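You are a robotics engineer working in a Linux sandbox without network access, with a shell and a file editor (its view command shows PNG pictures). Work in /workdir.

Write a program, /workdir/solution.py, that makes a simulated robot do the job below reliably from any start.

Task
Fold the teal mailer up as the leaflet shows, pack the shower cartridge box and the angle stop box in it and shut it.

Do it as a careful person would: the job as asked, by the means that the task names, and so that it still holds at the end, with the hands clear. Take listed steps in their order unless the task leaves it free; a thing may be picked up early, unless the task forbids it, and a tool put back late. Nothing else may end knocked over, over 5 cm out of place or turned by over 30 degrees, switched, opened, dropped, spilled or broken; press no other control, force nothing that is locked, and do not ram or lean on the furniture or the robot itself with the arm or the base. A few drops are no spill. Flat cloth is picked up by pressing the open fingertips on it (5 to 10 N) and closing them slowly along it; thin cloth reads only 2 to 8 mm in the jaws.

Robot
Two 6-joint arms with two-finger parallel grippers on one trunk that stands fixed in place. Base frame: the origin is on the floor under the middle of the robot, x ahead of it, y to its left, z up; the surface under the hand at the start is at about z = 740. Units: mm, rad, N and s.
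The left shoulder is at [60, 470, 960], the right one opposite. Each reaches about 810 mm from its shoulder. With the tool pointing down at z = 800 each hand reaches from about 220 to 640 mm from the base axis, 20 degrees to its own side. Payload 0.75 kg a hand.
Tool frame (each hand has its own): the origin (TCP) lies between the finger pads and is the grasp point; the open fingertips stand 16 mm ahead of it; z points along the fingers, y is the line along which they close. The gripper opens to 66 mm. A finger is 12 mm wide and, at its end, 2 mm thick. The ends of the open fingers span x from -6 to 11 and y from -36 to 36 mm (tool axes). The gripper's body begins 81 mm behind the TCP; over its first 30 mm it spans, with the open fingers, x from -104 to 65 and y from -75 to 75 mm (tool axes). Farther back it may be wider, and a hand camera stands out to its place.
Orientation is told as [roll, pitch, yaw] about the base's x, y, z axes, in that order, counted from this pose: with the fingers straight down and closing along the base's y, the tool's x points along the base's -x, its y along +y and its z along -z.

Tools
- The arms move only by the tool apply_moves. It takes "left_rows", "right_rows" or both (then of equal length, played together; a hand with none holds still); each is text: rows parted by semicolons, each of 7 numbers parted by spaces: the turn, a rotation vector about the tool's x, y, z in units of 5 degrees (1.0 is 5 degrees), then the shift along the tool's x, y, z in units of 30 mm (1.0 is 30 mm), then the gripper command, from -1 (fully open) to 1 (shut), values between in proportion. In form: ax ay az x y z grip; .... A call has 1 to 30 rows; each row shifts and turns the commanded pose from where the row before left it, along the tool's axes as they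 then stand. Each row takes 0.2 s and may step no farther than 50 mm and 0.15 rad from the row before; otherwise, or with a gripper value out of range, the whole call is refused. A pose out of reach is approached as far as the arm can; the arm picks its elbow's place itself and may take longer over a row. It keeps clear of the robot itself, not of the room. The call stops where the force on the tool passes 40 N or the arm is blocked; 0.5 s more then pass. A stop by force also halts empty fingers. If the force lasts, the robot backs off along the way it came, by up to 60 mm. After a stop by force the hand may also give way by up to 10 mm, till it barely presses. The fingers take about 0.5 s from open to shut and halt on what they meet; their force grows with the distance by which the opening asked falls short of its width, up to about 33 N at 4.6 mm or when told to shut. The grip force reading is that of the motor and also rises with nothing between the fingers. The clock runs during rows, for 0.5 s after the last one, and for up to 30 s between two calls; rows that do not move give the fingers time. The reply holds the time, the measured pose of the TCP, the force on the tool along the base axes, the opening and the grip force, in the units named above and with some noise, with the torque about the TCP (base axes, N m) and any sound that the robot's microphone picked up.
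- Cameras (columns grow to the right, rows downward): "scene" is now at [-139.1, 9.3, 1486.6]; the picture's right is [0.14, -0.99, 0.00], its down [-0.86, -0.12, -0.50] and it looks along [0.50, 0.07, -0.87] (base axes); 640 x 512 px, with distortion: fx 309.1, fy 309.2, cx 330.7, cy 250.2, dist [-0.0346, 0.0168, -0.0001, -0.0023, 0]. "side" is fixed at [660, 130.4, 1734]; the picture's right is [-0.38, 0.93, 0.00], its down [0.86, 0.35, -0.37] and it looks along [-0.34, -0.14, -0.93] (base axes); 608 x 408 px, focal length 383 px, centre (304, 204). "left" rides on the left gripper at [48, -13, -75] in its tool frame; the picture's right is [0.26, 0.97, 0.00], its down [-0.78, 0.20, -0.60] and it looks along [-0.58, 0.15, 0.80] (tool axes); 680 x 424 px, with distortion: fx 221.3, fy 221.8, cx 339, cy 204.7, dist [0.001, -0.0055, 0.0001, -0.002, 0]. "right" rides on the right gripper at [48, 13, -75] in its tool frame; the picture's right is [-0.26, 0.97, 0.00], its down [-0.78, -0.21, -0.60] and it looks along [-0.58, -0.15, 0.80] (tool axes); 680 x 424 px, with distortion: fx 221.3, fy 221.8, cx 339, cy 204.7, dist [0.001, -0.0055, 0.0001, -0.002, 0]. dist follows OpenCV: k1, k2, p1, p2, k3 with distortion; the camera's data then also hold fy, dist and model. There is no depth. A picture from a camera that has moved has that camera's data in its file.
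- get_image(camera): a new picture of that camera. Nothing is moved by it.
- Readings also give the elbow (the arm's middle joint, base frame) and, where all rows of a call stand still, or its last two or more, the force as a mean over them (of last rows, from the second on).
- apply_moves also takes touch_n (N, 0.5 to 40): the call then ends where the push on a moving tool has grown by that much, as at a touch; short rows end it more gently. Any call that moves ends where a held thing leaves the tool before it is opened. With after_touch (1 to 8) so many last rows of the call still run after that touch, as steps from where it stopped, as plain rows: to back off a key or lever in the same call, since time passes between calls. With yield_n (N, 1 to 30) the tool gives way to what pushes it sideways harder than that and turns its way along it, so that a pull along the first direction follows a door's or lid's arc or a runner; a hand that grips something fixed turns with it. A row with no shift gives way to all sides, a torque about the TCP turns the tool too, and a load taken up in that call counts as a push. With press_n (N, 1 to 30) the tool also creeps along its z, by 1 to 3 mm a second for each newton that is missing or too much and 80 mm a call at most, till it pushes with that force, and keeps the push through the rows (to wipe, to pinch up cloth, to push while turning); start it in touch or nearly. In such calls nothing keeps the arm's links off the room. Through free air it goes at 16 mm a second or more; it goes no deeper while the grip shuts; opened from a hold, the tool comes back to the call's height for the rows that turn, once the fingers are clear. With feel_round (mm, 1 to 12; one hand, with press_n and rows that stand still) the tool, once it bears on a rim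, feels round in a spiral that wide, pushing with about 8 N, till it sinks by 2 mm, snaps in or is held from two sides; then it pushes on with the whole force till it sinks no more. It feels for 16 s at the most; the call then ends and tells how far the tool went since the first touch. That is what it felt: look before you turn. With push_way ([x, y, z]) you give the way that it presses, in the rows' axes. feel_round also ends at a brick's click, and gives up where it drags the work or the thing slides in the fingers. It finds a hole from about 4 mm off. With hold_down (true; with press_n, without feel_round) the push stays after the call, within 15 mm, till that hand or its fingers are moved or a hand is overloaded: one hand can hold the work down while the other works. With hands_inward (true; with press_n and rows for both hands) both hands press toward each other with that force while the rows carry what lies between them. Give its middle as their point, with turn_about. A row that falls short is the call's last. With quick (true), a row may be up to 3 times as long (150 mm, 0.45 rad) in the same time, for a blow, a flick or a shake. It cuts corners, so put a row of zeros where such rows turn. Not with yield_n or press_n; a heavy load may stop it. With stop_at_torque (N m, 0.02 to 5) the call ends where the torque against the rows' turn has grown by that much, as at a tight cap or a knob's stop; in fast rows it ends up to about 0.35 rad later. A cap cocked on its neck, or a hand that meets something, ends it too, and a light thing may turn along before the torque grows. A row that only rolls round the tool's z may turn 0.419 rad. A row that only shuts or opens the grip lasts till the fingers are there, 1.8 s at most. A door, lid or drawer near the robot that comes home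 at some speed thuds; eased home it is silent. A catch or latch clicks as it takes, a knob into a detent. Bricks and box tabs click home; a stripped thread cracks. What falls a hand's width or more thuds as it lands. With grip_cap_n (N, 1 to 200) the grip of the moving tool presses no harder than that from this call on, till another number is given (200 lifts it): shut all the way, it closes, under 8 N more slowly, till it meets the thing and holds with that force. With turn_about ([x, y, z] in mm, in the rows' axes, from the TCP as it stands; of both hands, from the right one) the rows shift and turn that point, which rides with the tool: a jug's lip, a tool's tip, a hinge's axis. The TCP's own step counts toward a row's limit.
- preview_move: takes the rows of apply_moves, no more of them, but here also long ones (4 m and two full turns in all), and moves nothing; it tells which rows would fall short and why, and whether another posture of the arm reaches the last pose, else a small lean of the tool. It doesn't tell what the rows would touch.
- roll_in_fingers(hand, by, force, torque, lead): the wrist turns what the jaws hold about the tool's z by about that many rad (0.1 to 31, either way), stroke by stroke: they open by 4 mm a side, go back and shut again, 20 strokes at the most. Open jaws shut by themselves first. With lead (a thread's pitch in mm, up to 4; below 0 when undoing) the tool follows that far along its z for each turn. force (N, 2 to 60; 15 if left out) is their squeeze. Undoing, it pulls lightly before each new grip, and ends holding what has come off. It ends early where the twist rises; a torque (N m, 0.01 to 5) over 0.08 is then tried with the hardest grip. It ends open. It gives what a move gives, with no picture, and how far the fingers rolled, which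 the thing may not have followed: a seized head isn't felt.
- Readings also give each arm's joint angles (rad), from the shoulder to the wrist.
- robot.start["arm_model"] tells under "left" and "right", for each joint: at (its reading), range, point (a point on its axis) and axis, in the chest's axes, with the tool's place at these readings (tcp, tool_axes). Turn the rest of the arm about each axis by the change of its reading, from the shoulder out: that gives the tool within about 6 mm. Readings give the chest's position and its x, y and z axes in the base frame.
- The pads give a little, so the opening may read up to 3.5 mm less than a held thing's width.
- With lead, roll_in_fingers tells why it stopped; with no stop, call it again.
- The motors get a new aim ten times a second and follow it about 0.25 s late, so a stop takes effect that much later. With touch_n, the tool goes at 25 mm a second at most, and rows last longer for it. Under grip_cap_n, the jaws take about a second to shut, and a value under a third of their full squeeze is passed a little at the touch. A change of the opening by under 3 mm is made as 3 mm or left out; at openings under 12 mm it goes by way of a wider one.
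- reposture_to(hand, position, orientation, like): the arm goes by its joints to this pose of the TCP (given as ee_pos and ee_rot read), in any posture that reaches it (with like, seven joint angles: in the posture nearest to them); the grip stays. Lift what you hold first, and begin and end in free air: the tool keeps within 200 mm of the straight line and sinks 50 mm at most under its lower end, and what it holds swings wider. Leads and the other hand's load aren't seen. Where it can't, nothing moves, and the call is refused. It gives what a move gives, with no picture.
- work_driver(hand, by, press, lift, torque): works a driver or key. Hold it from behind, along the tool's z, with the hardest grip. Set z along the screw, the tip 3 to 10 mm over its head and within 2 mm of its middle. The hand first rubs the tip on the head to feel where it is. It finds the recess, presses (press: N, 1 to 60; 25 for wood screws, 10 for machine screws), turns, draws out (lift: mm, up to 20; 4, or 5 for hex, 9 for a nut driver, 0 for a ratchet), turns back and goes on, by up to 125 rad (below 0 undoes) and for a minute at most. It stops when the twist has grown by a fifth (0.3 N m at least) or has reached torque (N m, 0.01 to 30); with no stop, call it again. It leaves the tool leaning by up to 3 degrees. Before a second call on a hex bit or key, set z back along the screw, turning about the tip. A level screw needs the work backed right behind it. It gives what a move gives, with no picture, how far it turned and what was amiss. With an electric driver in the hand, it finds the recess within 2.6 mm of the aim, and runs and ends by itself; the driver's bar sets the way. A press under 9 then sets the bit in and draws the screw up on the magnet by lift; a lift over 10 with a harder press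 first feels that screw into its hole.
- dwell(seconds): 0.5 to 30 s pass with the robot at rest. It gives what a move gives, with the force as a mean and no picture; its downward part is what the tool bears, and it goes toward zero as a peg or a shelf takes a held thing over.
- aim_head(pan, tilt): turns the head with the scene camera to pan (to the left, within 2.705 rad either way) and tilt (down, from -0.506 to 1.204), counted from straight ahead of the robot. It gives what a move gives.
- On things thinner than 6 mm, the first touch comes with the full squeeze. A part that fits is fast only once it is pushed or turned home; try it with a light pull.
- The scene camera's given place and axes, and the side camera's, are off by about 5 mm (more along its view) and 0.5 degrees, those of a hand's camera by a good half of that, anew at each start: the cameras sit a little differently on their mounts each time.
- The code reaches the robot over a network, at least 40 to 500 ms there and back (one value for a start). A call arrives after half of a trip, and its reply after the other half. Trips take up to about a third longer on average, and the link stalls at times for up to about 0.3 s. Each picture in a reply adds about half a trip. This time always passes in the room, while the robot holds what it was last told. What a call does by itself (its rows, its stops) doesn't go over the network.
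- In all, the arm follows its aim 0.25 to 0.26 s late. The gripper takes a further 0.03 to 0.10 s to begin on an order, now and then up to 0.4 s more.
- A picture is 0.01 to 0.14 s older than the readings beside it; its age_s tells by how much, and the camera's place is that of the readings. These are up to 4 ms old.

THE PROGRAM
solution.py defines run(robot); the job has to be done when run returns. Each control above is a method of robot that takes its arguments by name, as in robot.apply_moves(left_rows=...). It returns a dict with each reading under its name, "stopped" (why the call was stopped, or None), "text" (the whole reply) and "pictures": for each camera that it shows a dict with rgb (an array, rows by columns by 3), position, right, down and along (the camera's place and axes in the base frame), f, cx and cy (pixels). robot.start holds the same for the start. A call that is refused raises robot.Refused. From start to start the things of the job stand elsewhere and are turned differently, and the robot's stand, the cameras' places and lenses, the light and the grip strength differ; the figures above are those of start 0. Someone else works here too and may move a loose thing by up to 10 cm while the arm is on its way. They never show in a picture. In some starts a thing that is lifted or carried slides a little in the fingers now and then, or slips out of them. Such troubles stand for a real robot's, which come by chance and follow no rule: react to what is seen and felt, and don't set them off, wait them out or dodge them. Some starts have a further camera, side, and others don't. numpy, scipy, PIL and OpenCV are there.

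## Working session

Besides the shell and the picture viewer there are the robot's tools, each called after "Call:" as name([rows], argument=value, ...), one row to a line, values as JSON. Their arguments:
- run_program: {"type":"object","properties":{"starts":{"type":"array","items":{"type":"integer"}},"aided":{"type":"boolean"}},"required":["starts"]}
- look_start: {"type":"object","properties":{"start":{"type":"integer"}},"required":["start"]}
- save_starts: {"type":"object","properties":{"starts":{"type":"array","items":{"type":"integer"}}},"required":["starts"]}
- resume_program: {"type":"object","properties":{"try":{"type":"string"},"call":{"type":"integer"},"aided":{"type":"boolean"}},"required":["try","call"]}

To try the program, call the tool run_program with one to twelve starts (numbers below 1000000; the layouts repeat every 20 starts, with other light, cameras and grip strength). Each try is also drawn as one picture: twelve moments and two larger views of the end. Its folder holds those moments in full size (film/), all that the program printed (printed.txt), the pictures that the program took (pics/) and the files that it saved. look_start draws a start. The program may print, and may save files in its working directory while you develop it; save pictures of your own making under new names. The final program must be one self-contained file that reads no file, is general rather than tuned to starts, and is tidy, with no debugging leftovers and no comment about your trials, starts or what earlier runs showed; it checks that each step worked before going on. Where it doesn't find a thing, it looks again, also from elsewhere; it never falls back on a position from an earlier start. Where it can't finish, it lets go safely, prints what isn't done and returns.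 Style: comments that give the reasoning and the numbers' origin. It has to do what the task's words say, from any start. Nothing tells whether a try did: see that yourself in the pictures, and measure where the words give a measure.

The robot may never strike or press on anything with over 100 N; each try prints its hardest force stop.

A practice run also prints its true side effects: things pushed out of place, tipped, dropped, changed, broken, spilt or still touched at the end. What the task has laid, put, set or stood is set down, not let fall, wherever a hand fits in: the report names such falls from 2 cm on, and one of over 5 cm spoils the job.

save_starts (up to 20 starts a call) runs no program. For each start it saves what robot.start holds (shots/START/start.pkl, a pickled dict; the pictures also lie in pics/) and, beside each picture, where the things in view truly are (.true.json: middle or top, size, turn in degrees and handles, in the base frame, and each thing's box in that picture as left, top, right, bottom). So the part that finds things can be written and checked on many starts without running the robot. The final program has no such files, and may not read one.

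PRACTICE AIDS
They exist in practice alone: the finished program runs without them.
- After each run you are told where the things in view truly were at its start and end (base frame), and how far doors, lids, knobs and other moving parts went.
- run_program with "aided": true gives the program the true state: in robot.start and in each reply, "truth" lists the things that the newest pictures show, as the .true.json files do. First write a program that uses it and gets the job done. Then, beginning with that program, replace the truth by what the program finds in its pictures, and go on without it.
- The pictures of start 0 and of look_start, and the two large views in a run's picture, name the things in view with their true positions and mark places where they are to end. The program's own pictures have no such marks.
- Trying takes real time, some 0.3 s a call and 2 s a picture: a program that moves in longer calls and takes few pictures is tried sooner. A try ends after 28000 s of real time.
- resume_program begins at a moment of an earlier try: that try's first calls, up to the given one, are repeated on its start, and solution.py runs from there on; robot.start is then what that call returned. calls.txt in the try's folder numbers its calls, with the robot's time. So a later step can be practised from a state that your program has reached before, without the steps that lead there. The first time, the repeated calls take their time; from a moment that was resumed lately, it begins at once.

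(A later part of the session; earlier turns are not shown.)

```bash
cd /workdir && cat dev/a_math.py dev/b_model.py dev/c_arm.py dev/e_bot.py
```

```text
import re

import cv2
import numpy as np
from numpy.lib.stride_tricks import sliding_window_view
from scipy.optimize import least_squares
from scipy.spatial.transform import Rotation

EX, EY, EZ = np.eye(3)
TABLE = 740.0


class Trouble(Exception):
    """A step did not work out."""


class OutOfReach(Trouble):
    """The arm cannot take a pose, or not smoothly."""


def vec(*a):
    return np.array(a, float)


def unit(v):
    return np.asarray(v, float) / np.linalg.norm(v)


def sind(a):
    return np.sin(np.radians(a))


def cosd(a):
    return np.cos(np.radians(a))


def wrap(a, period=360):
    return (a + period / 2) % period - period / 2


def expm(v):
    return cv2.Rodrigues(np.array(v, float))[0]


def logm(R):
    return Rotation.from_matrix(R).as_rotvec()


def rot(axis, degrees):
    return expm(unit(axis) * np.radians(degrees))


def heading(degrees):
    return vec(cosd(degrees), sind(degrees), 0)


def frame(z, y):
    """Tool axes with the fingers along z, closing as nearly along y as can be."""
    z = unit(z)
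    y = unit(y - z * (y @ z))
    return np.c_[np.cross(y, z), y, z]


def slant(way, dip, up):
    """Fingers along the level direction `way`, dipped by `dip` degrees, one above the other.

    up = 1 puts the tool's +y on top, -1 its -y.
    """
    return frame(way * cosd(dip) - EZ * sind(dip), up * (way * sind(dip) + EZ * cosd(dip)))


# ------------------------------------------------------------------ the mailer's shape
# Its own axes: x along the long side, y from the front wall toward the lid, z up, the
# origin under the middle of the floor. The outline is that of the flat blank, in mm.
CARD = 3.0
HUB = vec(0, 45, 0)  # the flat blank fits in a circle of 218 mm about this point of it


def both_halves(half):
    return half + [(-x, y) for x, y in half[::-1]]


def strip(x0, x1, y):
    return [(x0, -y), (x1, -y), (x1, y), (x0, y)]


EAR = [(90, 53.2), (132, 54), (136.6, 58.8), (136.6, 84.6), (112, 98.7), (90, 100.3)]
WING = [(82, 104.6), (88.5, 106.2), (94.8, 109.5), (103.8, 117.2), (110.2, 125.5), (117, 136.2),
        (123, 147.8), (123, 180.9), (82, 195.5)]
# name: the panel it hangs on, a point of its crease, the way out from there, its outline
PANELS = {
    'floor': (None, (0, 0), (1, 0), strip(-93.3, 93.3, 51.5)),
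    'front': ('floor', (0, -51.5), (0, -1), both_halves([(11, -102), (90, -102), (90, -51.5)])),
    'back': ('floor', (0, 51.5), (0, 1), both_halves([(90, 51.5), (90, 102.6)])),
    'lid': ('back', (0, 102.6), (0, 1), both_halves([(82, 102.6), (82, 202.1)])),
    'tuck': ('lid', (0, 202.1), (0, 1),
             both_halves([(76.5, 202.1), (76.5, 229), (74.3, 236), (69.8, 241), (63.5, 245), (55, 247)])),
}
END = {1: ' right', -1: ' left'}
for _side, _end in END.items():
    for _name, _parent, _x, _outline in (
            ('front ear', 'front', 90, [(x, -y) for x, y in EAR]),
            ('back ear', 'back', 90, EAR),
            ('wing', 'lid', 82, WING),
            ('outer', 'floor', 93.3, strip(93.3, 144.3, 52.7)),
            ('rim', 'outer' + _end, 144.3, strip(144.3, 151.1, 48.5)),
            ('inner', 'rim' + _end, 151.1, [(151.1, -48.5), (199.5, -45.8), (199.5, 45.8), (151.1, 48.5)])):
        PANELS[_name + _end] = (_parent, (_side * _x, 0), (_side, 0), [(_side * x, y) for x, y in _outline])
INDEX = {name: i for i, name in enumerate(PANELS)}
CORNERS = [np.array([(x, y, z) for x, y in panel[3] for z in (0, CARD)]) for panel in PANELS.values()]
# CARRIED[i, j]: panel i moves when crease j turns
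CARRIED = np.eye(len(PANELS), dtype=bool)
for _name, _panel in PANELS.items():
    if _panel[0]:
        CARRIED[INDEX[_name]] |= CARRIED[INDEX[_panel[0]]]


def bounding_planes(name):
    """A panel as the planes that bound it (normal, offset), and which of these faces are teal.

    Both sides and the creases are; the cut edges show the brown flutes.
    """
    outline = np.array(PANELS[name][3], float)
    sides = np.roll(outline, -1, 0) - outline
    normals = sides[:, ::-1] * vec(1, -1) / np.linalg.norm(sides, axis=1, keepdims=True)
    normals *= np.sign(normals[0] @ (outline[0] - outline.mean(0)))
    creases = [(crease, out) for other, (parent, crease, out, _) in PANELS.items() if parent and name in (other, parent)]
    teal = [any(abs(n @ out) > 0.999 and abs((p - crease) @ out) < 0.1 for crease, out in creases)
            for n, p in zip(normals, outline)]
    planes = np.c_[normals, np.zeros(len(outline)), (normals * outline).sum(1)]
    return np.r_[planes, [(0, 0, 1, CARD), (0, 0, -1, 0)]], np.array(teal + [True, True])


def outline_samples(spacing):
    """Panel, place and direction of points along both faces' outlines."""
    found = []
    for i, (_, _, _, outline) in enumerate(PANELS.values()):
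        outline = np.array(outline, float)
        for a, b in zip(outline, np.roll(outline, -1, 0)):
            n = max(1, int(np.linalg.norm(b - a) / spacing))
            found += [(i, *(a + (b - a) * (k + 0.5) / n), z, *(b - a) / n, 0) for k in range(n) for z in (0, CARD)]
    found = np.array(found)
    # The thumb notch takes 22 mm out of the front wall's edge.
    found = found[(np.abs(found[:, 1]) > 12) | (found[:, 2] > -100)]
    return found[:, 0].astype(int), found[:, 1:4], found[:, 4:]


PLANES = [bounding_planes(name) for name in PANELS]
SAMPLES = outline_samples(5)


def place_panels(x, y, angles):
    """Rotation, shift, crease axis and crease point of each panel; angles[0] is the yaw."""
    R, t, axes = [rot(EZ, angles[0])], [vec(x, y, TABLE)], [EZ]
    points = [t[0]]
    for (parent, crease, out, _), angle in zip(list(PANELS.values())[1:], angles[1:]):
        j, crease, axis = INDEX[parent], vec(*crease, CARD / 2), vec(out[1], -out[0], 0)
        turn = rot(axis, angle)
        axes.append(R[j] @ axis)
        points.append(t[j] + R[j] @ crease)
        t.append(t[j] + R[j] @ (crease - turn @ crease))
        R.append(R[j] @ turn)
    return np.array(R), np.array(t), np.array(axes), np.array(points)


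# ------------------------------------------------------------------ the arms
JOINTS = [0, 1, 3, 4, 5, 6]  # the third of the seven readings belongs to no joint
# Measured on the arms: how stiff each joint's motor is (N mm/rad), and by how much (rad)
# friction keeps it short of its aim.
STIFFNESS = vec(80, 230, 220, 50, 90, 15) * 1000
STICKING = vec(0.004, 0.0115, 0.0085, 0.004, 0.0035, 0.006)
OPEN = 66.0
TIP = vec(3, 0, 16)  # middle of the shut fingertips, in tool axes
# The finger on the +y side with the jaws shut: a pyramid from the tip to the knuckle, then a post.
FINGER = np.array([(-3, 0, 16), (9, 0, 16), (-3, 2.5, 16), (9, 2.5, 16), (-21, 7, -58), (29, 6, -52),
                   (29, 20, -52), (24, 27, -60), (-21, 26, -60), (-21, 8, -81), (19, 8, -81),
                   (19, 30, -81), (-21, 30, -81)], float)


def block(xs, ys, zs):
    return np.array([(x, y, z) for x in xs for y in ys for z in zs], float)


# The gripper's body is a cross of the fingers' rail and the camera bracket, then comes the wrist.
BODY = [block((-22, 22), (-75, 75), (-120, -81)), block((-104, 65), (-25, 25), (-140, -65)),
        block((-35, 35), (-35, 35), (-230, -110))]
DECK = block((-200, 172), (-600, 600), (700, 835))  # the robot's own base, which hides the table's near edge


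class Kinematics:
    def __init__(self, start, hand):
        model, chest = start['arm_model'][hand], np.array(start['chest position'], float)
        self.at = np.array(model['at'])[JOINTS]
        self.low, self.high = np.array(model['range'])[JOINTS].T
        self.points = np.array(model['point'], float)[JOINTS] + chest
        self.axes = np.array([unit(model['axis'][j]) for j in JOINTS])
        self.tcp = np.array(model['tcp']) + chest
        self.tool = Rotation.from_matrix(np.array(model['tool_axes']).T).as_matrix()

    def forward(self, q):
        """The TCP, the tool's axes, and each joint's axis and a point on it."""
        R, t, axes, points = np.eye(3), np.zeros(3), [], []
        for axis, point, turn in zip(self.axes, self.points, q - self.at):
            axes.append(R @ axis)
            points.append(R @ point + t)
            Q = expm(axis * turn)
            t, R = t + R @ (point - Q @ point), R @ Q
        return R @ self.tcp + t, R @ self.tool, np.array(axes), np.array(points)

    def inverse(self, p, R, q):
        """Joint angles near q for a pose, and what is left (mm; turns count at the hand's length)."""
        q = np.array(q, float)
        for _ in range(60):
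            now, Q, axes, points = self.forward(q)
            error = np.r_[p - now, logm(R @ Q.T) * 200]
            if np.abs(error).max() < 0.01:
                break
            J = np.r_[np.cross(axes, now - points).T, axes.T * 200]
            step = np.linalg.solve(J.T @ J + np.eye(6) * min(100, error @ error * 0.01 + 1e-3), J.T @ error)
            q += step * min(1, 0.3 / np.abs(step).max())
        return q, np.abs(error).max()

    def posture(self, p, R):
        """The one posture used for a pose: elbow up, wrist bent downward."""
        q = self.inverse(p, R, self.at)[0]
        if q[4] < 0:
            q[3:] = q[3] + np.pi, -q[4], q[5] + np.pi
        return wrap(q, 2 * np.pi)

    def allows(self, q):
        return bool(((q > self.low + 0.06) & (q < self.high - 0.06)).all())


class Arm:
    """One arm, steered by the true pose (p, R) of a working point `tip` on the tool.

    The motors get that pose's joint angles, less the encoders' offsets that the cameras
    have shown, plus what friction will swallow, plus what it takes to press with `force`.
    """

    def __init__(self, bot, hand):
        self.bot, self.hand = bot, hand
        self.side = -1 if hand == 'left' else 1  # the arm reaches in along side * y
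        self.kin = Kinematics(bot.reading, hand)
        self.offsets = np.zeros(6)
        self.tip, self.opening, self.load = TIP, OPEN, None
        # Per joint: a steady lag and the friction's band, learnt from moves through the air.
        self.lag = np.c_[np.zeros(6), STICKING]
        self.lag_cov = np.tile(np.diag([0.003 ** 2, 0.002 ** 2]), (6, 1, 1))
        self.restart()

    def read_pose(self):
        r = self.bot.reading
        turn = Rotation.from_euler('xyz', r[self.hand + '_ee_rot']).as_matrix()
        return np.array(r[self.hand + '_ee_pos'], float), turn @ np.diag([-1.0, 1, -1])

    def read_joints(self, pose=None):
        near = np.array(self.bot.reading[self.hand + '_joint angles'])[JOINTS]
        return self.kin.inverse(*(pose or self.read_pose()), near)[0]

    def true_pose(self):
        return self.kin.forward(self.read_joints() + self.offsets)[:2]

    def where(self):
        p, R = self.true_pose()
        return p + R @ self.tip

    def gap(self):
        return self.bot.reading[self.hand + '_opening']

    def felt(self):
        return np.array(self.bot.reading[self.hand + '_ft_force'], float)

    def from_here(self):
        """Plan on from where the hand has got to, not from where it was sent."""
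        self.q, self.p, self.R = self.read_joints(), self.where(), self.true_pose()[1]

    def restart(self):
        """After a stop the robot takes the measured pose as its command."""
        self.from_here()
        self.sent, self.aim = self.read_pose(), self.q.copy()
        self.force, self.extra, self.lean, self.give = np.zeros(3), np.zeros(3), np.zeros(6), np.zeros(6)

    def work_with(self, tip):
        self.p, self.tip = self.p + self.R @ (tip - self.tip), tip

    def row(self, p, R, opening):
        """The row that takes the command toward this pose, as far as a row may."""
        p0, R0 = self.sent
        turn = logm(R0.T @ R)
        part = 1 / max(1, np.linalg.norm(p - p0) / 49, np.linalg.norm(turn) / 0.147)
        self.sent = p0 + (p - p0) * part, R0 @ expm(turn * part)
        values = np.r_[np.degrees(turn) / 5 * part, (p - p0) @ R0 / 30 * part, np.clip(1 - 2 * opening / OPEN, -1, 1)]
        return ' '.join('%.5f' % v for v in values)

    def solve(self, p, R, near):
        q, left = self.kin.inverse(p - R @ self.tip, R, near + self.offsets)
        if left > 0.5 or not self.kin.allows(q - self.offsets):
            raise OutOfReach(f'the {self.hand} hand cannot reach {np.round(p)}')
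        return q - self.offsets

    def plan(self, way):
        """Commands, one a row, through the waypoints: dicts of p, R, opening, force, step (mm a row), n (rows)."""
        before, commands = dict(self.__dict__), []
        try:
            for point in way:
                p0, R0, f0 = self.p, self.R, self.force
                p1, R1, f1 = point.get('p', p0), point.get('R', R0), point.get('force', f0)
                self.opening = point.get('opening', self.opening)
                turn = logm(R0.T @ R1)
                # A row may carry the TCP 50 mm and 0.15 rad; the rest is room for the corrections.
                n = int(np.ceil(max(point.get('n', 1), np.linalg.norm(p1 - p0) / point.get('step', 25),
                                    np.linalg.norm(p1 - p0 - (R1 - R0) @ self.tip) / 34,
                                    np.linalg.norm(turn) / 0.1) - 1e-6))
                for t in np.arange(1, n + 1) / n:
                    commands += self.step_to(p0 + (p1 - p0) * t, R0 @ expm(turn * t), f0 + (f1 - f0) * t)
                self.p, self.R, self.force = p1, R1, f1
        except OutOfReach:
            self.__dict__.update(before)
            raise
        return commands

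    def step_to(self, p, R, force):
        q = self.solve(p, R, self.q)
        if np.abs(q - self.q).max() > 0.35:
            raise OutOfReach(f'the {self.hand} wrist would whip round at {np.round(p)}')
        _, _, axes, points = self.kin.forward(q + self.offsets)
        give = np.cross(axes, p - points) @ (force + self.extra * force.any()) / STIFFNESS
        # Friction acts against the way a joint last went; it flips within a milliradian.
        self.lean = np.clip(self.lean + (q - self.q + 0.3 * (give - self.give)) / 0.001, -1, 1)
        self.lag_cov = self.lag_cov + np.diag([np.abs(q - self.q).max() * 0.006 ** 2, 0])
        self.q, self.give = q, give
        before, self.aim = self.aim, q + self.lag[:, 0] + self.lean * self.lag[:, 1] + give
        (p0, R0), (p1, R1) = self.kin.forward(before)[:2], self.kin.forward(self.aim)[:2]
        n = int(max(np.linalg.norm(p1 - p0) / 48, np.linalg.norm(logm(R0.T @ R1)) / 0.145)) + 1
        return [self.command(before + (self.aim - before) * (i + 1) / n) for i in range(n)]

    def command(self, aim):
        return *self.kin.forward(aim)[:2], self.opening

    def learn(self, q_before):
        """Kalman step for each joint that has just slid to rest in free air."""
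        q = self.read_joints()
        for j in range(6):
            if abs(q[j] - q_before[j]) > 0.003 and abs(self.lean[j]) == 1:
                h, P = vec(1, self.lean[j]), self.lag_cov[j]
                gain = P @ h / (h @ P @ h + 0.002 ** 2)
                self.lag[j] += gain * (self.aim[j] - q[j] - h @ self.lag[j])
                P -= np.outer(gain, h @ P)

    def follow(self, way, **options):
        return self.bot.play({self: way}, **options)

    def go(self, **point):
        return self.follow([point])

    def fly(self, way, within=None):
        """Follow the way through free air; with `within`, nudge until that near its end."""
        self.bot.fly({self: way}, within)

    def insist(self, within, most):
        """In touch: push on, by up to `most` N more than planned, till the tip is that near its place."""
        for _ in range(3):
            short = self.p - self.where()
            if np.linalg.norm(short) < within:
                return True
            self.q = self.read_joints()
            _, _, axes, points = self.kin.forward(self.q + self.offsets)
            levers = np.cross(axes, self.p - points)
            extra = self.extra + 0.7 * np.linalg.solve(levers.T @ (levers / STIFFNESS[:, None]), short)
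            self.extra = extra / max(1, np.linalg.norm(extra) / most)
            self.follow([{}])
        return np.linalg.norm(self.p - self.where()) < within

    def swing_way(self, p, R, **point):
        """Waypoints that turn all joints evenly, which no wrist singularity can upset."""
        q0, q1 = self.q, self.solve(p, R, self.kin.posture(p - R @ self.tip, R) - self.offsets)
        n = int(np.abs(q1 - q0).max() / 0.055) + 1
        poses = [self.kin.forward(q0 + (q1 - q0) * i / n + self.offsets)[:2] for i in range(1, n + 1)]
        return [dict(point, p=tcp + Q @ self.tip, R=Q, step=40) for tcp, Q in poses]

    def fingers(self):
        """Corner points of both fingers in the base frame."""
        p, R = self.true_pose()
        return [p + ((FINGER + EY * self.gap() / 2) * vec(1, s, 1)) @ R.T for s in (1, -1)]

    def links(self):
        """Rough convex bodies of the gripper's body, the forearm and the upper arm."""
        p, R, _, points = self.kin.forward(self.read_joints() + self.offsets)
        cube = block(*[(-32, 32)] * 3)
        return [p + part @ R.T for part in BODY] + [np.r_[points[i] + cube, points[j] + cube] for i, j in ((1, 2), (2, 4))]


# ------------------------------------------------------------------ the robot as a whole
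class Bot:
    def __init__(self, robot):
        self.robot, self.reading = robot, robot.start
        self.arms = self.left, self.right = Arm(self, 'left'), Arm(self, 'right')
        self.sight = Sight(self)

    def arm(self, hand):
        return self.left if hand == 'left' else self.right

    def call(self, control, **arguments):
        reply = getattr(self.robot, control)(**arguments)
        if 'left_ee_pos' in reply:
            self.reading = reply
        return reply

    def picture(self, camera):
        return self.call('get_image', camera=camera)['pictures'][camera]

    def play(self, ways, **options):
        """Take each arm along its way, together. False if the robot stopped short."""
        before = {arm: dict(arm.__dict__) for arm in ways}
        try:
            plans = {arm: arm.plan(way) for arm, way in ways.items()}
        except OutOfReach:
            for arm in ways:
                arm.__dict__.update(before[arm])
            raise
        count, done = max(map(len, plans.values())), 0
        for _ in range(count + 3):
            rows = {arm.hand + '_rows': ';'.join(arm.row(*plan[min(i, len(plan) - 1)]) for i in range(done, min(done + 30, count)))
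                    for arm, plan in plans.items()}
            reply, options = self.call('apply_moves', **rows, **options), {}
            if 'left the tool' in (reply['stopped'] or '') and not any(arm.load for arm in ways):
                # Card sliding past a finger counts as a loss. Any stop slackens both arms, so both go on.
                for arm in self.arms:
                    arm.sent = arm.read_pose()
                    plans.setdefault(arm, [arm.command(arm.aim)])
                done += max(int(re.search(r'row (\d+)', reply['text']).group(1)), 1)
                count = max(count, done + 2)
            elif reply['stopped'] or 'short' in reply['text']:
                for arm in self.arms:
                    arm.restart()
                return False
            else:
                done += 30
            if done >= count:
                break
        return True

    def fly(self, ways, within=None):
        for arm in ways:
            arm.extra = np.zeros(3)
        for _ in range(4):
            before = {arm: arm.read_joints() for arm in ways}
            if not self.play({arm: [dict(way[0], force=np.zeros(3))] + way[1:] for arm, way in ways.items()}):
                raise Trouble('a hand met something on its way')
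            for arm in ways:
                arm.learn(before[arm])
            ways = {arm: [{}] for arm in ways if within and np.linalg.norm(arm.where() - arm.p) > within}
            if not ways:
                break
            for arm in ways:
                arm.q = arm.read_joints()
```

```bash
cd /workdir && cat dev/d_sight.py dev/z_debug.py
```

```text
# ------------------------------------------------------------------ seeing
BLUR = 1.1  # px: the cameras' own softness and the smoothing against their grain


def look_up(image, uv):
    return cv2.remap(image, uv[..., 0].astype(np.float32), uv[..., 1].astype(np.float32), cv2.INTER_LINEAR)


def across(uv, normal, steps):
    return uv[:, None] + normal[:, None] * steps[:, None]


def camera_pose(picture):
    axes = np.array([picture['right'], picture['down'], picture['along']], float).T
    return np.array(picture['position'], float), Rotation.from_matrix(axes).as_matrix()


class View:
    """A picture freed of lens distortion, with its camera's pose."""

    def __init__(self, camera, picture):
        self.camera = camera
        self.given = self.p, self.R = camera_pose(picture)
        self.f, self.c = vec(picture['f'], picture.get('fy', picture['f'])), vec(picture['cx'], picture['cy'])
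        K = np.array([[self.f[0], 0, self.c[0]], [0, self.f[1], self.c[1]], [0, 0, 1]])
        dist = np.array(picture.get('dist', np.zeros(5)), float)
        self.rgb = cv2.undistort(np.ascontiguousarray(picture['rgb'], np.uint8), K, dist)
        self.shape = self.rgb.shape[:2]
        inside = cv2.undistort(np.full(self.shape, 255, np.uint8), K, dist)
        self.usable = (cv2.erode(inside, np.ones((3, 3), np.uint8), borderValue=0) > 250).astype(np.float32)
        self.soft = cv2.GaussianBlur(self.rgb.astype(np.float32), (0, 0), 0.7)
        red, green = self.soft[..., 0], self.soft[..., 1]
        # Green less red, over their sum, is about +0.3 on the card, -0.2 on wood and 0 on the
        # robot. The plain difference places a blurred edge truly; black pixels tell nothing.
        self.teal = green - red
        self.evidence = np.clip((self.teal - 0.08 * (green + red)) / 6, -1, 1) * self.usable

    def local(self, P):
        return (P - self.p) @ self.R

    def pixel(self, P):
        Q = self.local(P)
        return Q[..., :2] / np.maximum(Q[..., 2:], 5) * self.f + self.c

    def rays(self, uv):
        return np.c_[(np.reshape(uv, (-1, 2)) - self.c) / self.f, np.ones(np.size(uv) // 2)] @ self.R.T

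    def at_height(self, uv, z):
        rays = self.rays(uv)
        return self.p + rays * (z - self.p[2]) / rays[:, 2:]

    def cover(self, bodies):
        """Mask of the pixels that these convex bodies cover."""
        mask, near = np.zeros(self.shape, np.uint8), 8
        for corners in bodies:
            Q = self.local(corners)
            behind, ahead = Q[Q[:, 2] < near, None], Q[None, Q[:, 2] >= near]
            if ahead.size:
                cut = behind + (ahead - behind) * (near - behind[..., 2:]) / (ahead - behind)[..., 2:]
                Q = np.r_[ahead[0], cut.reshape(-1, 3)]
                outline = cv2.convexHull(((Q[:, :2] / Q[:, 2:] * self.f + self.c) * 16).astype(np.int32))
                cv2.fillConvexPoly(mask, outline, 1, cv2.LINE_8, 4)
        return mask

    def ignore(self, bodies, margin):
        self.usable[cv2.dilate(self.cover(bodies), np.ones((2 * margin + 1,) * 2, np.uint8)) > 0] = 0
        self.evidence *= self.usable

    def cast(self, uv, R, t):
        """How deep these pixels see into the posed mailer, and whether they see teal."""
        rays = np.float32(self.rays(uv).T)
        depth, teal = np.full(rays.shape[1], np.inf, np.float32), np.zeros(rays.shape[1], np.float32)
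        for (planes, faces), Q, p in zip(PLANES, R, t):
            normals = planes[:, :3] @ Q.T
            slope = np.float32(normals) @ rays + np.float32(1e-9)
            reach = np.float32(planes[:, 3] + normals @ (p - self.p))[:, None] / slope
            entry = np.where(slope < 0, reach, 0)
            near = entry.max(0)
            hit = (near < np.where(slope > 0, reach, depth).min(0)) & (near > 0)
            depth[hit], teal[hit] = near[hit], faces[entry[:, hit].argmax(0)]
        return depth.reshape(uv.shape[:-1]), teal.reshape(uv.shape[:-1])

    def edges(self, R, t):
        """Samples where the posed mailer shows an end of the teal.

        Gives their panels, places, pixels, normals, lengths (px) and the pattern of teal across them.
        """
        panel, P, along = SAMPLES
        P, along = np.einsum('nij,nj->ni', R[panel], P) + t[panel], np.einsum('nij,nj->ni', R[panel], along)
        uv, distance = self.pixel(P), self.local(P)[:, 2]
        d = self.pixel(P + along / 2) - self.pixel(P - along / 2)
        length = np.linalg.norm(d, axis=1) + 1e-9
        normal = d[:, ::-1] * vec(1, -1) / length[:, None]
        depth, teal = self.cast(across(uv, normal, vec(-0.05, 0.05)), R, t)
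        keep = np.flatnonzero((teal[:, 0] != teal[:, 1]) & (depth.min(1) > distance - 1.5) & (distance > 20)
                              & (look_up(self.usable, across(uv, normal, vec(-4, 0, 4))).min(1) > 0.99))
        fine = np.arange(-6, 6, 0.5) + 0.25
        blur = np.exp(-0.5 * ((fine[:, None] - np.arange(-4, 5)) / BLUR) ** 2)
        pattern = self.cast(across(uv[keep], normal[keep], fine), R, t)[1] @ (blur / blur.sum(0))
        clear = np.ptp(pattern, axis=1) > 0.55  # slits and far cut edges are too thin to show
        return *(part[keep[clear]] for part in (panel, P, uv, normal, length)), pattern[clear]

    def edge_offsets(self, uv, normal, pattern, reach):
        """How far along each normal the pattern shows in the picture (nan if not within reach)."""
        if not len(uv):
            return np.zeros(0)
        pattern = pattern - pattern.mean(1, keepdims=True)
        strength = np.linalg.norm(pattern, axis=1, keepdims=True)
        line = across(uv, normal, np.arange(-reach - 5, reach + 6.0))
        seen, usable, evidence = (sliding_window_view(look_up(image, line), 9, 1) for image in (self.teal, self.usable, self.evidence))
        likeness = np.einsum('nsk,nk->ns', seen, pattern) / strength / (3 * seen.std(2) + 1e-3)
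        a, b, c = likeness[:, :-2], likeness[:, 1:-1], likeness[:, 2:]
        # A peak counts if it has the pattern's shape and runs from teal to something else.
        valid = (usable.min(2) > 0.99) & (evidence.max(2) > 0.7) & (seen.min(2) < 0.35 * seen.max(2))
        peak = (b > a) & (b >= c) & (b > 0.8) & valid[:, 1:-1]
        offset = np.where(peak, np.arange(-reach, reach + 1) + (c - a) / np.maximum(4 * b - 2 * a - 2 * c, 1e-6), 1e9)
        offset = offset[np.arange(len(uv)), np.abs(offset).argmin(1)]
        return np.where(offset < 1e8, offset, np.nan)

    def agreement(self, bodies):
        """Teal pixels less other pixels within these bodies' silhouette."""
        mask = self.cover(bodies)
        return cv2.mean(self.evidence, mask)[0] * cv2.countNonZero(mask)


class Sight:
    """A Kalman filter over all that the pictures tell.

    Its state (mm, degrees): per arm six encoder offsets and the hand camera's error on its
    mount; the head camera's error; the mailer's x, y, yaw and its sixteen crease angles.
    """
    FIRST = {'left': 0, 'right': 12, 'scene': 24}
    XY, ANGLES = 30, 32

    def __init__(self, bot):
        self.bot = bot
        # The maker's figures: tips 2 to 6 degrees off, mostly at the wrist; the head camera
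        # 5 mm and 0.5 degrees off, a hand camera a good half of that.
        arm = [1, 0.6, 0.6, 3, 2, 2] + [3] * 3 + [0.3] * 3
        self.x = np.zeros(self.ANGLES + len(PANELS))
        self.P = np.diag(np.r_[arm, arm, [6] * 3, [0.5] * 3, [0.01] * (2 + len(PANELS))] ** 2)
        self.x[self.XY] = 400
        self.mounts, self.fast = {}, set()
        for arm in bot.arms:
            (p, R), (cp, cR) = arm.read_pose(), camera_pose(bot.reading['pictures'][arm.hand])
            self.mounts[arm.hand] = R.T @ (cp - p), R.T @ cR

    # --- the mailer as now believed
    def centre(self):
        return vec(*self.x[self.XY:self.ANGLES], TABLE)

    def yaw(self):
        return self.x[self.ANGLES]

    def axes(self):
        return rot(EZ, self.yaw()).T

    def point(self, x, y, z):
        return self.centre() + vec(x, y, z) @ self.axes()

    def angle(self, panel):
        return self.x[self.ANGLES + INDEX[panel]]

    def panels(self, x=None):
        x = self.x if x is None else x
        return place_panels(x[self.XY], x[self.XY + 1], x[self.ANGLES:])

    def bodies(self, x=None):
        return [corners @ R.T + t for corners, R, t in zip(CORNERS, *self.panels(x)[:2])]

    def posed(self, panel, point, angles):
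        """Where a point of the blank would be at these crease angles, and its panel's rotation."""
        x = self.x.copy()
        for name, angle in angles.items():
            x[self.ANGLES + INDEX[name]] = angle
        R, t = (part[INDEX[panel]] for part in self.panels(x)[:2])
        return R @ point + t, R

    def reset(self, i, value, spread):
        self.P[i, :] = self.P[:, i] = 0
        self.x[i], self.P[i, i] = value, spread ** 2

    def expect(self, panel, angle, spread):
        self.reset(self.ANGLES + INDEX[panel], angle, spread)

    def expect_place(self, p, yaw, mm, degrees):
        self.reset(self.XY, p[0], mm)
        self.reset(self.XY + 1, p[1], mm)
        self.expect('floor', yaw, degrees)

    def settle(self, angles):
        """These creases are held by the fold from now on."""
        for panel, angle in angles.items():
            self.expect(panel, angle, 0.5)
        self.fast |= set(angles)

    def loosen(self):
        """Any step may shift the mailer a little; folded creases sag, flat ones take a slight set."""
        creases = [0 if name in self.fast else 4 if self.angle(name) > 15 else 1 for name in list(PANELS)[1:]]
        i = np.arange(self.XY, len(self.x))
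        self.P[i, i] += vec(6, 6, 2.5, *creases) ** 2

    # --- pictures
    def view(self, camera):
        view = View(camera, self.bot.picture(camera))
        if camera != 'scene':
            shift, turn = self.mounts[camera]
            tool = view.R @ turn.T
            view.joints = self.bot.arm(camera).read_joints((view.p - tool @ shift, tool))
        self.aim(view, self.x)
        view.ignore([DECK], 3)
        for arm in self.bot.arms:
            view.ignore(*((arm.fingers(), 8) if arm.hand == camera else (arm.fingers() + arm.links(), 3)))
        return view

    def aim(self, view, x):
        """Pose the view's camera for state x; returns how its shift and turn (rad) follow x."""
        i, B = self.FIRST[view.camera], np.zeros((6, len(x)))
        if view.camera == 'scene':
            tool, (p, R) = np.eye(3), view.given
        else:
            tcp, tool, axes, points = self.bot.arm(view.camera).kin.forward(view.joints + np.radians(x[i:i + 6]))
            shift, turn = self.mounts[view.camera]
            p, R = tcp + tool @ shift, tool @ turn
            B[:, i:i + 6] = np.radians(np.r_[np.cross(axes, p - points).T, axes.T])
            i += 6
        view.p, view.R = p + tool @ x[i:i + 3], expm(tool @ np.radians(x[i + 3:i + 6])) @ R
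        B[:3, i:i + 3], B[3:, i + 3:i + 6] = tool, np.radians(tool)
        return B

    def match(self, view, x, reach):
        """Offsets (px) from the model's edges to the picture's, how they follow x, and their weights."""
        B = self.aim(view, x)
        R, t, axes, points = self.panels(x)
        panel, P, uv, normal, length, pattern = view.edges(R, t)
        C, n = view.local(P), normal * view.f
        pull = np.c_[n, -(n * C[:, :2]).sum(1) / C[:, 2]] / C[:, 2:] @ view.R.T
        J = -np.c_[pull, np.cross(P - view.p, pull)] @ B
        J[:, self.XY:self.ANGLES] = pull[:, :2]
        J[:, self.ANGLES:] = np.radians(np.einsum('nj,nkj->nk', pull, np.cross(axes, P[:, None] - points))) * CARRIED[panel]
        # Neighbouring samples err alike, so 20 px of edge count as one.
        return view.edge_offsets(uv, normal, pattern, reach), J, np.minimum(length, 6) / 20, uv, panel

    def fit(self, views, x):
        """Robust Gauss-Newton from x, with a shrinking search; returns state, information, hits and their share."""
        prior = np.linalg.inv(self.P)
        for reach in (30, 20, 12, 8, 5, 4, 3, 3):
            offset, J, worth = (np.concatenate(part) for part in list(zip(*(self.match(view, x, reach) for view in views)))[:3])
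            share, found = worth[np.abs(offset) < 1.5].sum() / max(worth.sum(), 1e-6), np.isfinite(offset)
            offset, J, worth = offset[found], J[found], worth[found]
            step, scale = np.zeros(len(x)), max(reach / 4, 1)
            for _ in range(4):
                weight = worth / (1 + ((offset - J @ step) / scale) ** 2) ** 2 / scale ** 2
                information = J.T @ (J * weight[:, None]) + prior
                step = np.linalg.solve(information, J.T @ (weight * offset) + prior @ (self.x - x))
            x = x + step
        return x, information, int((np.abs(offset) < 1.5).sum()), share

    def accept(self, views, x, information, hits, share, least):
        """Take a fit in, if it explains enough of the edges."""
        self.bot.debug_fit(views, x, hits, share)  # DEV
        good = share >= least and hits >= 40
        if good:
            P = np.linalg.inv(information)
            self.x, self.P = x, (P + P.T) / 2
            for arm in self.bot.arms:
                i = self.FIRST[arm.hand]
                arm.offsets = np.radians(x[i:i + 6])
        for view in views:
            self.aim(view, self.x)
        return good

    def calibrate(self, camera):
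        """Fit one picture of a camera whose pose is still in doubt, from several guesses at it."""
        views, spread, random = [self.view(camera)], np.linalg.cholesky(self.P), np.random.default_rng(0)
        fits = []
        for i in range(12):
            fits.append(self.fit(views, self.x + spread @ random.normal(size=len(self.x)) * (i > 0)))
            if fits[-1][3] > 0.9:
                break
        return self.accept(views, *max(fits, key=lambda f: f[2] * f[3] - (f[0] - self.x) @ np.linalg.solve(self.P, f[0] - self.x)), 0.7)

    def search(self, view, yaws):
        """Slide the mailer's silhouette over the head camera's picture, at each of these yaws."""
        best, evidence = (-np.inf,), np.pad(view.evidence, 100)
        for yaw in yaws:
            x = self.x.copy()
            x[self.ANGLES] = yaw
            mask = view.cover(self.bodies(x))
            left, top, width, height = cv2.boundingRect(mask)
            shape = np.pad(mask[top:top + height, left:left + width], 5)
            # Teal inside counts for it, teal in a band around it against it.
            template = np.float32(2.0 * shape - cv2.dilate(shape, np.ones((11, 11), np.uint8)))
            _, score, _, place = cv2.minMaxLoc(cv2.matchTemplate(evidence, template, cv2.TM_CCORR))
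            best = max(best, (score, yaw, *(vec(*place) - 95 - (left, top))))
        hub = self.point(*HUB)
        shift = view.at_height(view.pixel(hub) + best[2:], TABLE)[0] - hub
        self.expect_place(self.centre() + shift, best[1], 15, 5)

    def scan(self, views, x):
        """Swing each loose crease through its range; keep what fits the silhouettes clearly better."""
        for view in views:
            self.aim(view, x)

        def score(i, angle):
            bodies = self.bodies(np.r_[x[:i], angle, x[i + 1:]])
            return sum(view.agreement(bodies) for view in views) - 1.5 * abs(angle - x[i])

        changed = False
        for name in list(PANELS)[1:]:
            i = self.ANGLES + INDEX[name]
            if name not in self.fast:
                best, angle = max((score(i, angle), angle) for angle in range(0, 110, 6))
                if best > score(i, x[i]) + 60:
                    x[i], changed = angle, True
                    self.expect(name, angle, 10)
        return changed

    def find(self, views, least, anywhere=False):
        """Bring the mailer's state up to date from these views, the head camera's first."""
        before = self.x.copy(), self.P.copy()
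        for searching in (anywhere, True):
            for _ in range(2 * searching):
                self.search(views[0], self.yaw() + np.arange(0, 360, 4))
            fit = self.fit(views, self.x)
            for _ in range(3):
                x = fit[0].copy()
                if len(views) == 1 or not self.scan(views, x):
                    break
                fit = self.fit(views, x)
            if self.accept(views, *fit, least):
                return True
            self.x, self.P = before[0].copy(), before[1].copy()
        return False


WORKTOP = block((180, 680), (-520, 520), (TABLE, TABLE + 35))


class Box:
    """A thing to pack: a cuboid that its colour tells from the wood."""
    WAYS = np.array([heading(a)[:2] for a in range(0, 360, 12)]).T

    def __init__(self, name, size, tint):
        """tint: weights for red, green and blue whose sum is above zero on this box alone."""
        self.name, self.size, self.tint = name, vec(*size), vec(*tint)
        self.p = self.R = None

    def corners(self, p, R):
        return p + block(*[(-0.5, 0.5)] * 3) * self.size @ R.T

    def patches(self, view, zone):
        """Pixels of the largest patches of its colour that show within a convex zone."""
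        mask = cv2.medianBlur(np.uint8(view.soft @ self.tint * view.usable > 12) & view.cover([zone]), 3)
        # The label may cut a patch in two, 12 mm apart.
        gap = int(12 * view.f[0] / max(view.p[2] - zone[:, 2].mean(), 120)) + 1
        labels = cv2.connectedComponents(cv2.dilate(mask, np.ones((gap, gap), np.uint8)))[1] * mask
        areas = np.bincount(labels.ravel())[1:]
        return [np.argwhere(labels == i + 1)[:, ::-1] for i in np.argsort(-areas)[:3] if areas[i] > 20]

    def fit(self, view, patch, pose, guess):
        """Match how far the patch and the cuboid reach in thirty directions; gives the misfit, place and axes."""
        seen = (patch @ self.WAYS).max(0) + 0.5
        scale = 1.5 + view.f[0] / view.local(pose(guess)[0])[2]  # px: the blur, and 1 mm for the rounded corners

        def misfit(x):
            return (seen - (view.pixel(self.corners(*pose(x))) @ self.WAYS).max(0)) / scale

        # Parts may be hidden, so in the end it counts for little where the patch falls short.
        rough = least_squares(misfit, guess, max_nfev=20)
        fine = least_squares(lambda x: np.maximum(misfit(x), np.tanh(misfit(x))), rough.x, max_nfev=20)
        return np.mean(fine.fun ** 2), *pose(fine.x)

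    def find(self, view):
        """Look for it lying on the table. The head camera places it within 30 mm, a hand's within 2."""
        def pose(x):
            return vec(*x[:2], TABLE + self.size[2] / 2), rot(EZ, x[2])

        return self.take([self.fit(view, patch, pose, vec(*view.at_height(patch.mean(0), TABLE + self.size[2])[0, :2], yaw))
                          for patch in self.patches(view, WORKTOP) for yaw in range(0, 180, 45)])

    def find_held(self, view, p, R):
        """Look for it between the jaws, where it can only have slid along the pads or swung between them."""
        def pose(x):
            return self.p + R @ vec(x[0], 0, x[1]), rot(R[:, 1], x[2]) @ self.R

        patches = self.patches(view, p + block((-70, 40), (-30, 30), (-10, 70)) @ R.T)[:1]
        return self.take([self.fit(view, patch, pose, vec(0, 0, swing)) for patch in patches for swing in (0, -20, 20)])

    def lies_within(self, views, space):
        """Whether two cameras or more see it, and none sees it stick out of this convex space."""
        middle = space.mean(0)
        inside = [view.cover([space])[patch[:, 1], patch[:, 0]].mean()
                  for view in views for patch in self.patches(view, middle + (space - middle) * vec(1.6, 1.6, 3))[:1]]
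        self.inside = inside  # DEV
        return len(inside) > 1 and min(inside) > 0.95

    def take(self, fits):
        misfit, p, R = min(fits, key=lambda fit: fit[0], default=(np.inf, None, None))
        self.misfit = misfit  # DEV
        if misfit < 0.7:
            self.p, self.R = p, R
        return misfit < 0.7

# ================= development only
import pickle, base64
np.set_printoptions(precision=1, suppress=True, linewidth=200)
TN={'front wall':'front','back wall':'back','lid':'lid','tuck flap':'tuck'}
for _e in ('left','right'):
    TN.update({f'{_e} front ear':f'front ear {_e}',f'{_e} back ear':f'back ear {_e}',f'{_e} lid wing':f'wing {_e}',f'{_e} outer wall':f'outer {_e}',f'{_e} wall top':f'rim {_e}',f'{_e} inner wall':f'inner {_e}'})
def short(n): return ''.join(w[0] for w in n.split()) if ' ' in n else n
class DevBot(Job):
    def __init__(s,robot):
        s.n=0;s.T={};s.last={};s.S={};s.mark=None
        if 'SNAP' in globals():
            d=pickle.loads(base64.b64decode(SNAP));s.robot=robot
            s.__dict__.update(d['bot']);s.arms=s.left,s.right=Arm.__new__(Arm),Arm.__new__(Arm);s.sight=Sight.__new__(Sight)
            s.views=[];bs=s.boxes;s.boxes=[Box.__new__(Box) for _ in bs]
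            for o,v in zip(s.boxes,bs): o.__dict__.update(v)
            for o,v in zip((*s.arms,s.sight),d['parts']): o.__dict__.update(v);o.bot=s
            for a in s.arms: a.__dict__.setdefault('extra',np.zeros(3));k=Kinematics.__new__(Kinematics);k.__dict__.update(a.kin);a.kin=k
        else: super().__init__(robot)
        s.upd(robot.start)
    def snap(s):
        bot={k:v for k,v in s.__dict__.items() if k not in('robot','arms','left','right','sight','views','boxes')}
        bot['boxes']=[b.__dict__ for b in s.boxes]
        bot['reading']={k:v for k,v in s.reading.items() if k not in('pictures','truth','arm_model')}
        parts=[{k:(v.__dict__ if k=='kin' else None if k=='load' else v) for k,v in o.__dict__.items() if k!='bot'} for o in (*s.arms,s.sight)]
        with open('state.pkl','ab') as f: pickle.dump(dict(n=s.n,bot=bot,parts=parts),f)
    def log(s,*a):
        if s.S.get('loud') or 'DRY' in globals(): print(*a)
        with open('log.txt','a') as f: print(*a,file=f)
    def upd(s,r):
        for t in r.get('truth') or []:
            o=s.T.get(t['name']);s.T[t['name']]=dict(t,n=s.n)
            if o and t['name'] in('teal mailer','shower cartridge box','angle stop box'):
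                d=np.linalg.norm(np.subtract(o['centre'],t['centre']))
                if d>12 and not any(a.load and a.load.name==t['name'] for a in getattr(s,'arms',())): s.log('   moved',s.n,t['name'],o['centre'],t['centre'],o['yaw'],t['yaw'])
    def call(s,control,**k):
        s.n+=1;r=super().call(control,**k);s.upd(r)
        if r.get('stopped') or 'short' in r.get('text','') or s.extra(r): s.log('!!',s.n,control,(r.get('stopped') or '')[:70],s.extra(r)[:200])
        return r
    def picture(s,camera):
        s.snap();pic=super().picture(camera)
        if 'DRY' not in globals():
            with open('v%03d_%s.pkl'%(s.n,camera),'wb') as f: pickle.dump(dict(pic,T=s.T,rgb=cv2.imencode('.png',np.ascontiguousarray(pic['rgb']))[1]),f)
        return pic
    def play(s,ways,**k):
        if 'DRY' in globals(): s.robot.bot=s
        return super().play(ways,**k)
    def extra(s,r):
        std=('time_s','left_','right_','chest','head pan','right joints','left joints','stopped in','stops so far')
        return ' | '.join(l for l in r.get('text','').split('\n') if l.strip() and not l.startswith(std)) if 'left_ee_pos' in r else ''
    def tang(s,name): return s.truth().get(name,0)
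    def truth(s): return {TN[k[12:]]:t['now'] for k,t in s.T.items() if k[12:] in TN}
    def tr(s,full=False):
        cur={short(k):round(v) for k,v in s.truth().items()};m=s.T.get('teal mailer');o=[]
        if m: cur['M']=(*m['centre'],m['yaw'],m['tilt'])
        for k,v in cur.items():
            if (full and v!=0) or s.last.get(k,0)!=v: o.append(f'{k}={v:.0f}' if k!='M' else 'M=(%.0f %.0f %.0f y%.0f t%.0f)'%v)
        s.last=cur;return ' '.join(o)
    def say(s,tag,*arms):
        Q=s.sight.axes();o=f'#{s.n} {tag}'
        for a in arms:
            p=a.where();o+=f" {a.hand[0]}{Q@(p-s.sight.centre())} e{Q@(p-a.p)} F{np.round(Q@a.felt()).astype(int)}"+(' w%.1f'%a.gap() if 1<a.gap()<64 else '')
        s.log(o,s.tr());s.snap()
    def debug_fit(s,views,x,hits,share):
        m=s.T.get('teal mailer');t=s.truth();o=''
        if m: o='d(%.1f %.1f %.1f)'%(x[30]-m['centre'][0],x[31]-m['centre'][1],wrap(x[32]-m['yaw']))
        o+=''.join(f' {short(k)}={x[32+INDEX[k]]:.0f}/{v:.0f}' for k,v in t.items() if abs(x[32+INDEX[k]]-v)>2.5)
        if s.S.get('verbose',1) or share<.6: s.log(f"   see#{s.n} {''.join(v.camera[0] for v in views)} {hits} {share:.2f} {o}")
        for v in views if share<.75 else ():
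            off,J,_,uv,_=s.sight.match(v,x,3);im=v.rgb.copy();im[v.usable<.5]//=2
            for p,e in zip(uv,off): cv2.circle(im,tuple(np.round(p).astype(int)),0 if v.camera=='scene' else 1,(255,255,0) if abs(e)<1.5 else (255,0,0),-1)
            if share<.75: cv2.imwrite('o%03d_%s.jpg'%(s.n,v.camera),im[::-1,::-1,::-1] if v.camera!='scene' else im[...,::-1])
    def say_box(s,tag,b):
        t=s.T.get(b.name)
        if t: s.log(f"   {tag}#{s.n} {b.name[:6]} fit {b.misfit:.2f} d{b.p-t['centre']} yaw {wrap(np.degrees(np.arctan2(b.R[1,0],b.R[0,0]))-t['yaw'],180):.1f} tilt {np.degrees(np.arccos(min(1,abs(b.R[2,2])))):.0f}/{t['tilt']}")
    def packed(s,b):
        r=super().packed(b);t=s.T.get(b.name)
        if t: s.log('   packed',r,np.round(getattr(b,'inside',0),2),s.sight.axes()@(t['centre']-vec(*s.T['teal mailer']['centre'][:2],TABLE)),'yaw %.0f'%wrap(t['yaw']-s.sight.yaw(),180),'tilt',t['tilt'])
        return r
    def note(s,what):
        s.snap();cur=s.tr(True).split(' M=');prev=s.S.get('prev',[]);s.S['prev']=cur[0].split()
        o=f"#{s.n} {what}: "+' '.join(c for c in cur[0].split() if c not in prev)+' '+cur[-1]
        s.log('==',o)
        if 'DRY' not in globals() and not s.S.get('loud'): s.S.setdefault('notes',[]).append(o)
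def run(robot):
    b=DevBot(robot)
    global print
    out=print
    def print(*a,**k):
        if 'DRY' not in globals():
            if not k:
                with open('log.txt','a') as f: out('>>',*a,file=f)
        out(*a,**k)
    try: main(b)
    except Trouble as e:
        import traceback;print('TROUBLE',e,[f.name+':%d'%f.lineno for f in traceback.extract_tb(e.__traceback__)][2:])
    finally: b.snap();print(*b.S.get('notes',[])[-2:],sep='\n');print('END',b.n,b.tr(True))
```

```bash
cd /workdir && grep -h 'moved' runs/057_start2*/log.txt | awk '{print $3,$4}' | sort | uniq -c; echo; for s in 201 210; do echo == $s; grep -n 'moved\|^==' runs/057_start$s/log.txt | grep -v '>>' | cut -c1-170 | head -40; done
```

```text
      2 103 teal
      1 104 teal
      2 105 teal
      2 107 teal
      2 112 teal
      1 113 teal
      1 115 teal
      2 116 teal
      1 120 teal
      1 125 teal
      1 126 teal
      1 130 teal
      1 132 teal
      1 136 teal
      1 137 teal
      1 140 teal
      1 141 teal
      1 143 teal
      1 148 teal
      1 149 teal
      1 150 teal
      1 159 teal
      1 175 teal
      1 176 teal
      1 178 teal
      1 182 teal
      1 183 teal
      1 184 teal
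      3 185 teal
      1 186 teal
      1 187 teal
      1 188 teal
      2 196 teal
      2 197 teal
      1 199 teal
      1 201 teal
      1 202 teal
      1 203 teal
      2 205 teal
      2 206 teal
      1 207 teal
      1 208 teal
      1 209 teal
      1 257 teal
      1 258 teal
      1 260 teal
      1 262 teal
      1 263 teal
      1 265 teal
      2 300 teal
      1 301 teal
      1 312 teal
      1 317 teal
      1 321 teal
      1 322 teal
      1 326 teal
      2 379 teal
      2 380 teal
      1 395 angle
      1 431 shower
      1 448 shower
      1 456 angle
      1 469 angle
      1 474 shower
      1 480 angle
      1 487 angle
      1 487 shower
      1 487 teal
      1 498 angle
      1 498 shower
      1 498 teal
      1 505 shower
      1 505 teal
      1 506 angle
      1 506 shower
      1 506 teal
      1 517 angle
      1 575 angle
      1 575 shower
      1 575 teal
      1 576 angle
      1 576 shower
      1 576 teal
      1 63 shower
      1 66 angle
      1 67 angle
      1 70 teal
      1 73 teal
      1 82 angle
      1 83 teal
      1 84 teal
      1 90 teal
      2 92 teal
      3 93 teal
      1 94 teal
      2 95 teal
      1 97 teal
      1 98 teal
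      1 99 teal
     13 angle stop
     10 shower cartridge
     94 teal mailer

== 201
56:== #63 putting the shower cartridge box aside: M=(416 -28 741 y-24 t0) M=(416 -28 741 y-24 t0)
76:== #80 putting the angle stop box aside:  M=(416 -28 741 y-24 t0)
80:   moved 90 teal mailer [416.0, -26.0, 741.0] [358.0, -80.0, 741.0] -24.0 -26.0
86:== #95 placing the blank: M=(358 -80 y-26 M=(358 -80 741 y-26 t0)
88:   moved 99 teal mailer [359.0, -80.0, 741.0] [338.0, -55.0, 741.0] -26.0 -66.0
94:== #105 placing the blank: M=(336 -49 742 y-74 M=(336 -49 742 y-74 t0)
96:   moved 112 teal mailer [336.0, -50.0, 742.0] [354.0, -7.0, 742.0] -74.0 -90.0
102:== #117 placing the blank: M=(355 -7 y-90 M=(355 -7 742 y-90 t0)
108:== #136 lifting the front wall: front=8 (356 -6 742 y-90 t0)
110:   moved 149 teal mailer [364.0, -6.0, 742.0] [362.0, -6.0, 787.0] -91.0 -91.0
114:   moved 150 teal mailer [362.0, -6.0, 787.0] [351.0, 12.0, 742.0] -91.0 -83.0
118:== #155 lifting the front wall: front=22 or=1 ber=1 rr=1 (351 12 742 y-83 t0)
132:== #170 raising the front wall: front=60 (366 13 741 y-74 t0)
146:== #186 raising the front wall: fer=-1 front=82 fel=-1 (366 13 741 y-74 t0)
151:== #201 lifting the back wall:  (366 14 742 y-74 t0)
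156:== #215 lifting the back wall: front=81 (368 16 742 y-74 t0)
161:== #229 lifting the back wall:  (370 19 742 y-74 t0)
== 210
56:== #66 putting the shower cartridge box aside: M=(417 -20 741 y-149 t0) M=(417 -20 741 y-149 t0)
76:== #84 putting the angle stop box aside:  M=(417 -20 741 y-149 t0)
80:   moved 95 teal mailer [418.0, -19.0, 741.0] [360.0, 10.0, 741.0] -149.0 -150.0
86:== #100 placing the blank: M=(359 11 742 y-150 M=(359 11 742 y-150 t0)
88:   moved 104 teal mailer [359.0, 11.0, 741.0] [355.0, -13.0, 742.0] -150.0 -113.0
94:== #110 placing the blank: M=(365 -13 y-112 M=(365 -13 742 y-112 t0)
96:   moved 115 teal mailer [365.0, -14.0, 742.0] [357.0, 5.0, 742.0] -112.0 -91.0
102:== #120 placing the blank: M=(357 5 y-91 M=(357 5 742 y-91 t0)
108:== #140 lifting the front wall: M=(355 4 M=(355 4 742 y-91 t0)
114:== #160 lifting the front wall: front=3 (353 4 742 y-91 t0)
120:== #183 lifting the front wall: front=24 (356 6 742 y-92 t0)
130:   moved 196 teal mailer [357.0, 6.0, 741.0] [355.0, 7.0, 801.0] -91.0 -91.0
134:   moved 197 teal mailer [355.0, 7.0, 801.0] [332.0, 144.0, 847.0] -91.0 -156.0
140:   moved 201 teal mailer [333.0, 145.0, 847.0] [327.0, 153.0, 742.0] -156.0 -165.0
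146:== #204 raising the front wall: front=77 fer=-1 fel=-1 ber=1 rr=1 or=0 ol=0 rl=0 (327 153 742 y-165 t0)
151:== #212 lifting the back wall: wr=1 (327 153 742 y-165 t0)
156:== #218 lifting the back wall:  (327 153 742 y-165 t0)
161:== #224 lifting the back wall:  (327 153 742 y-165 t0)
```

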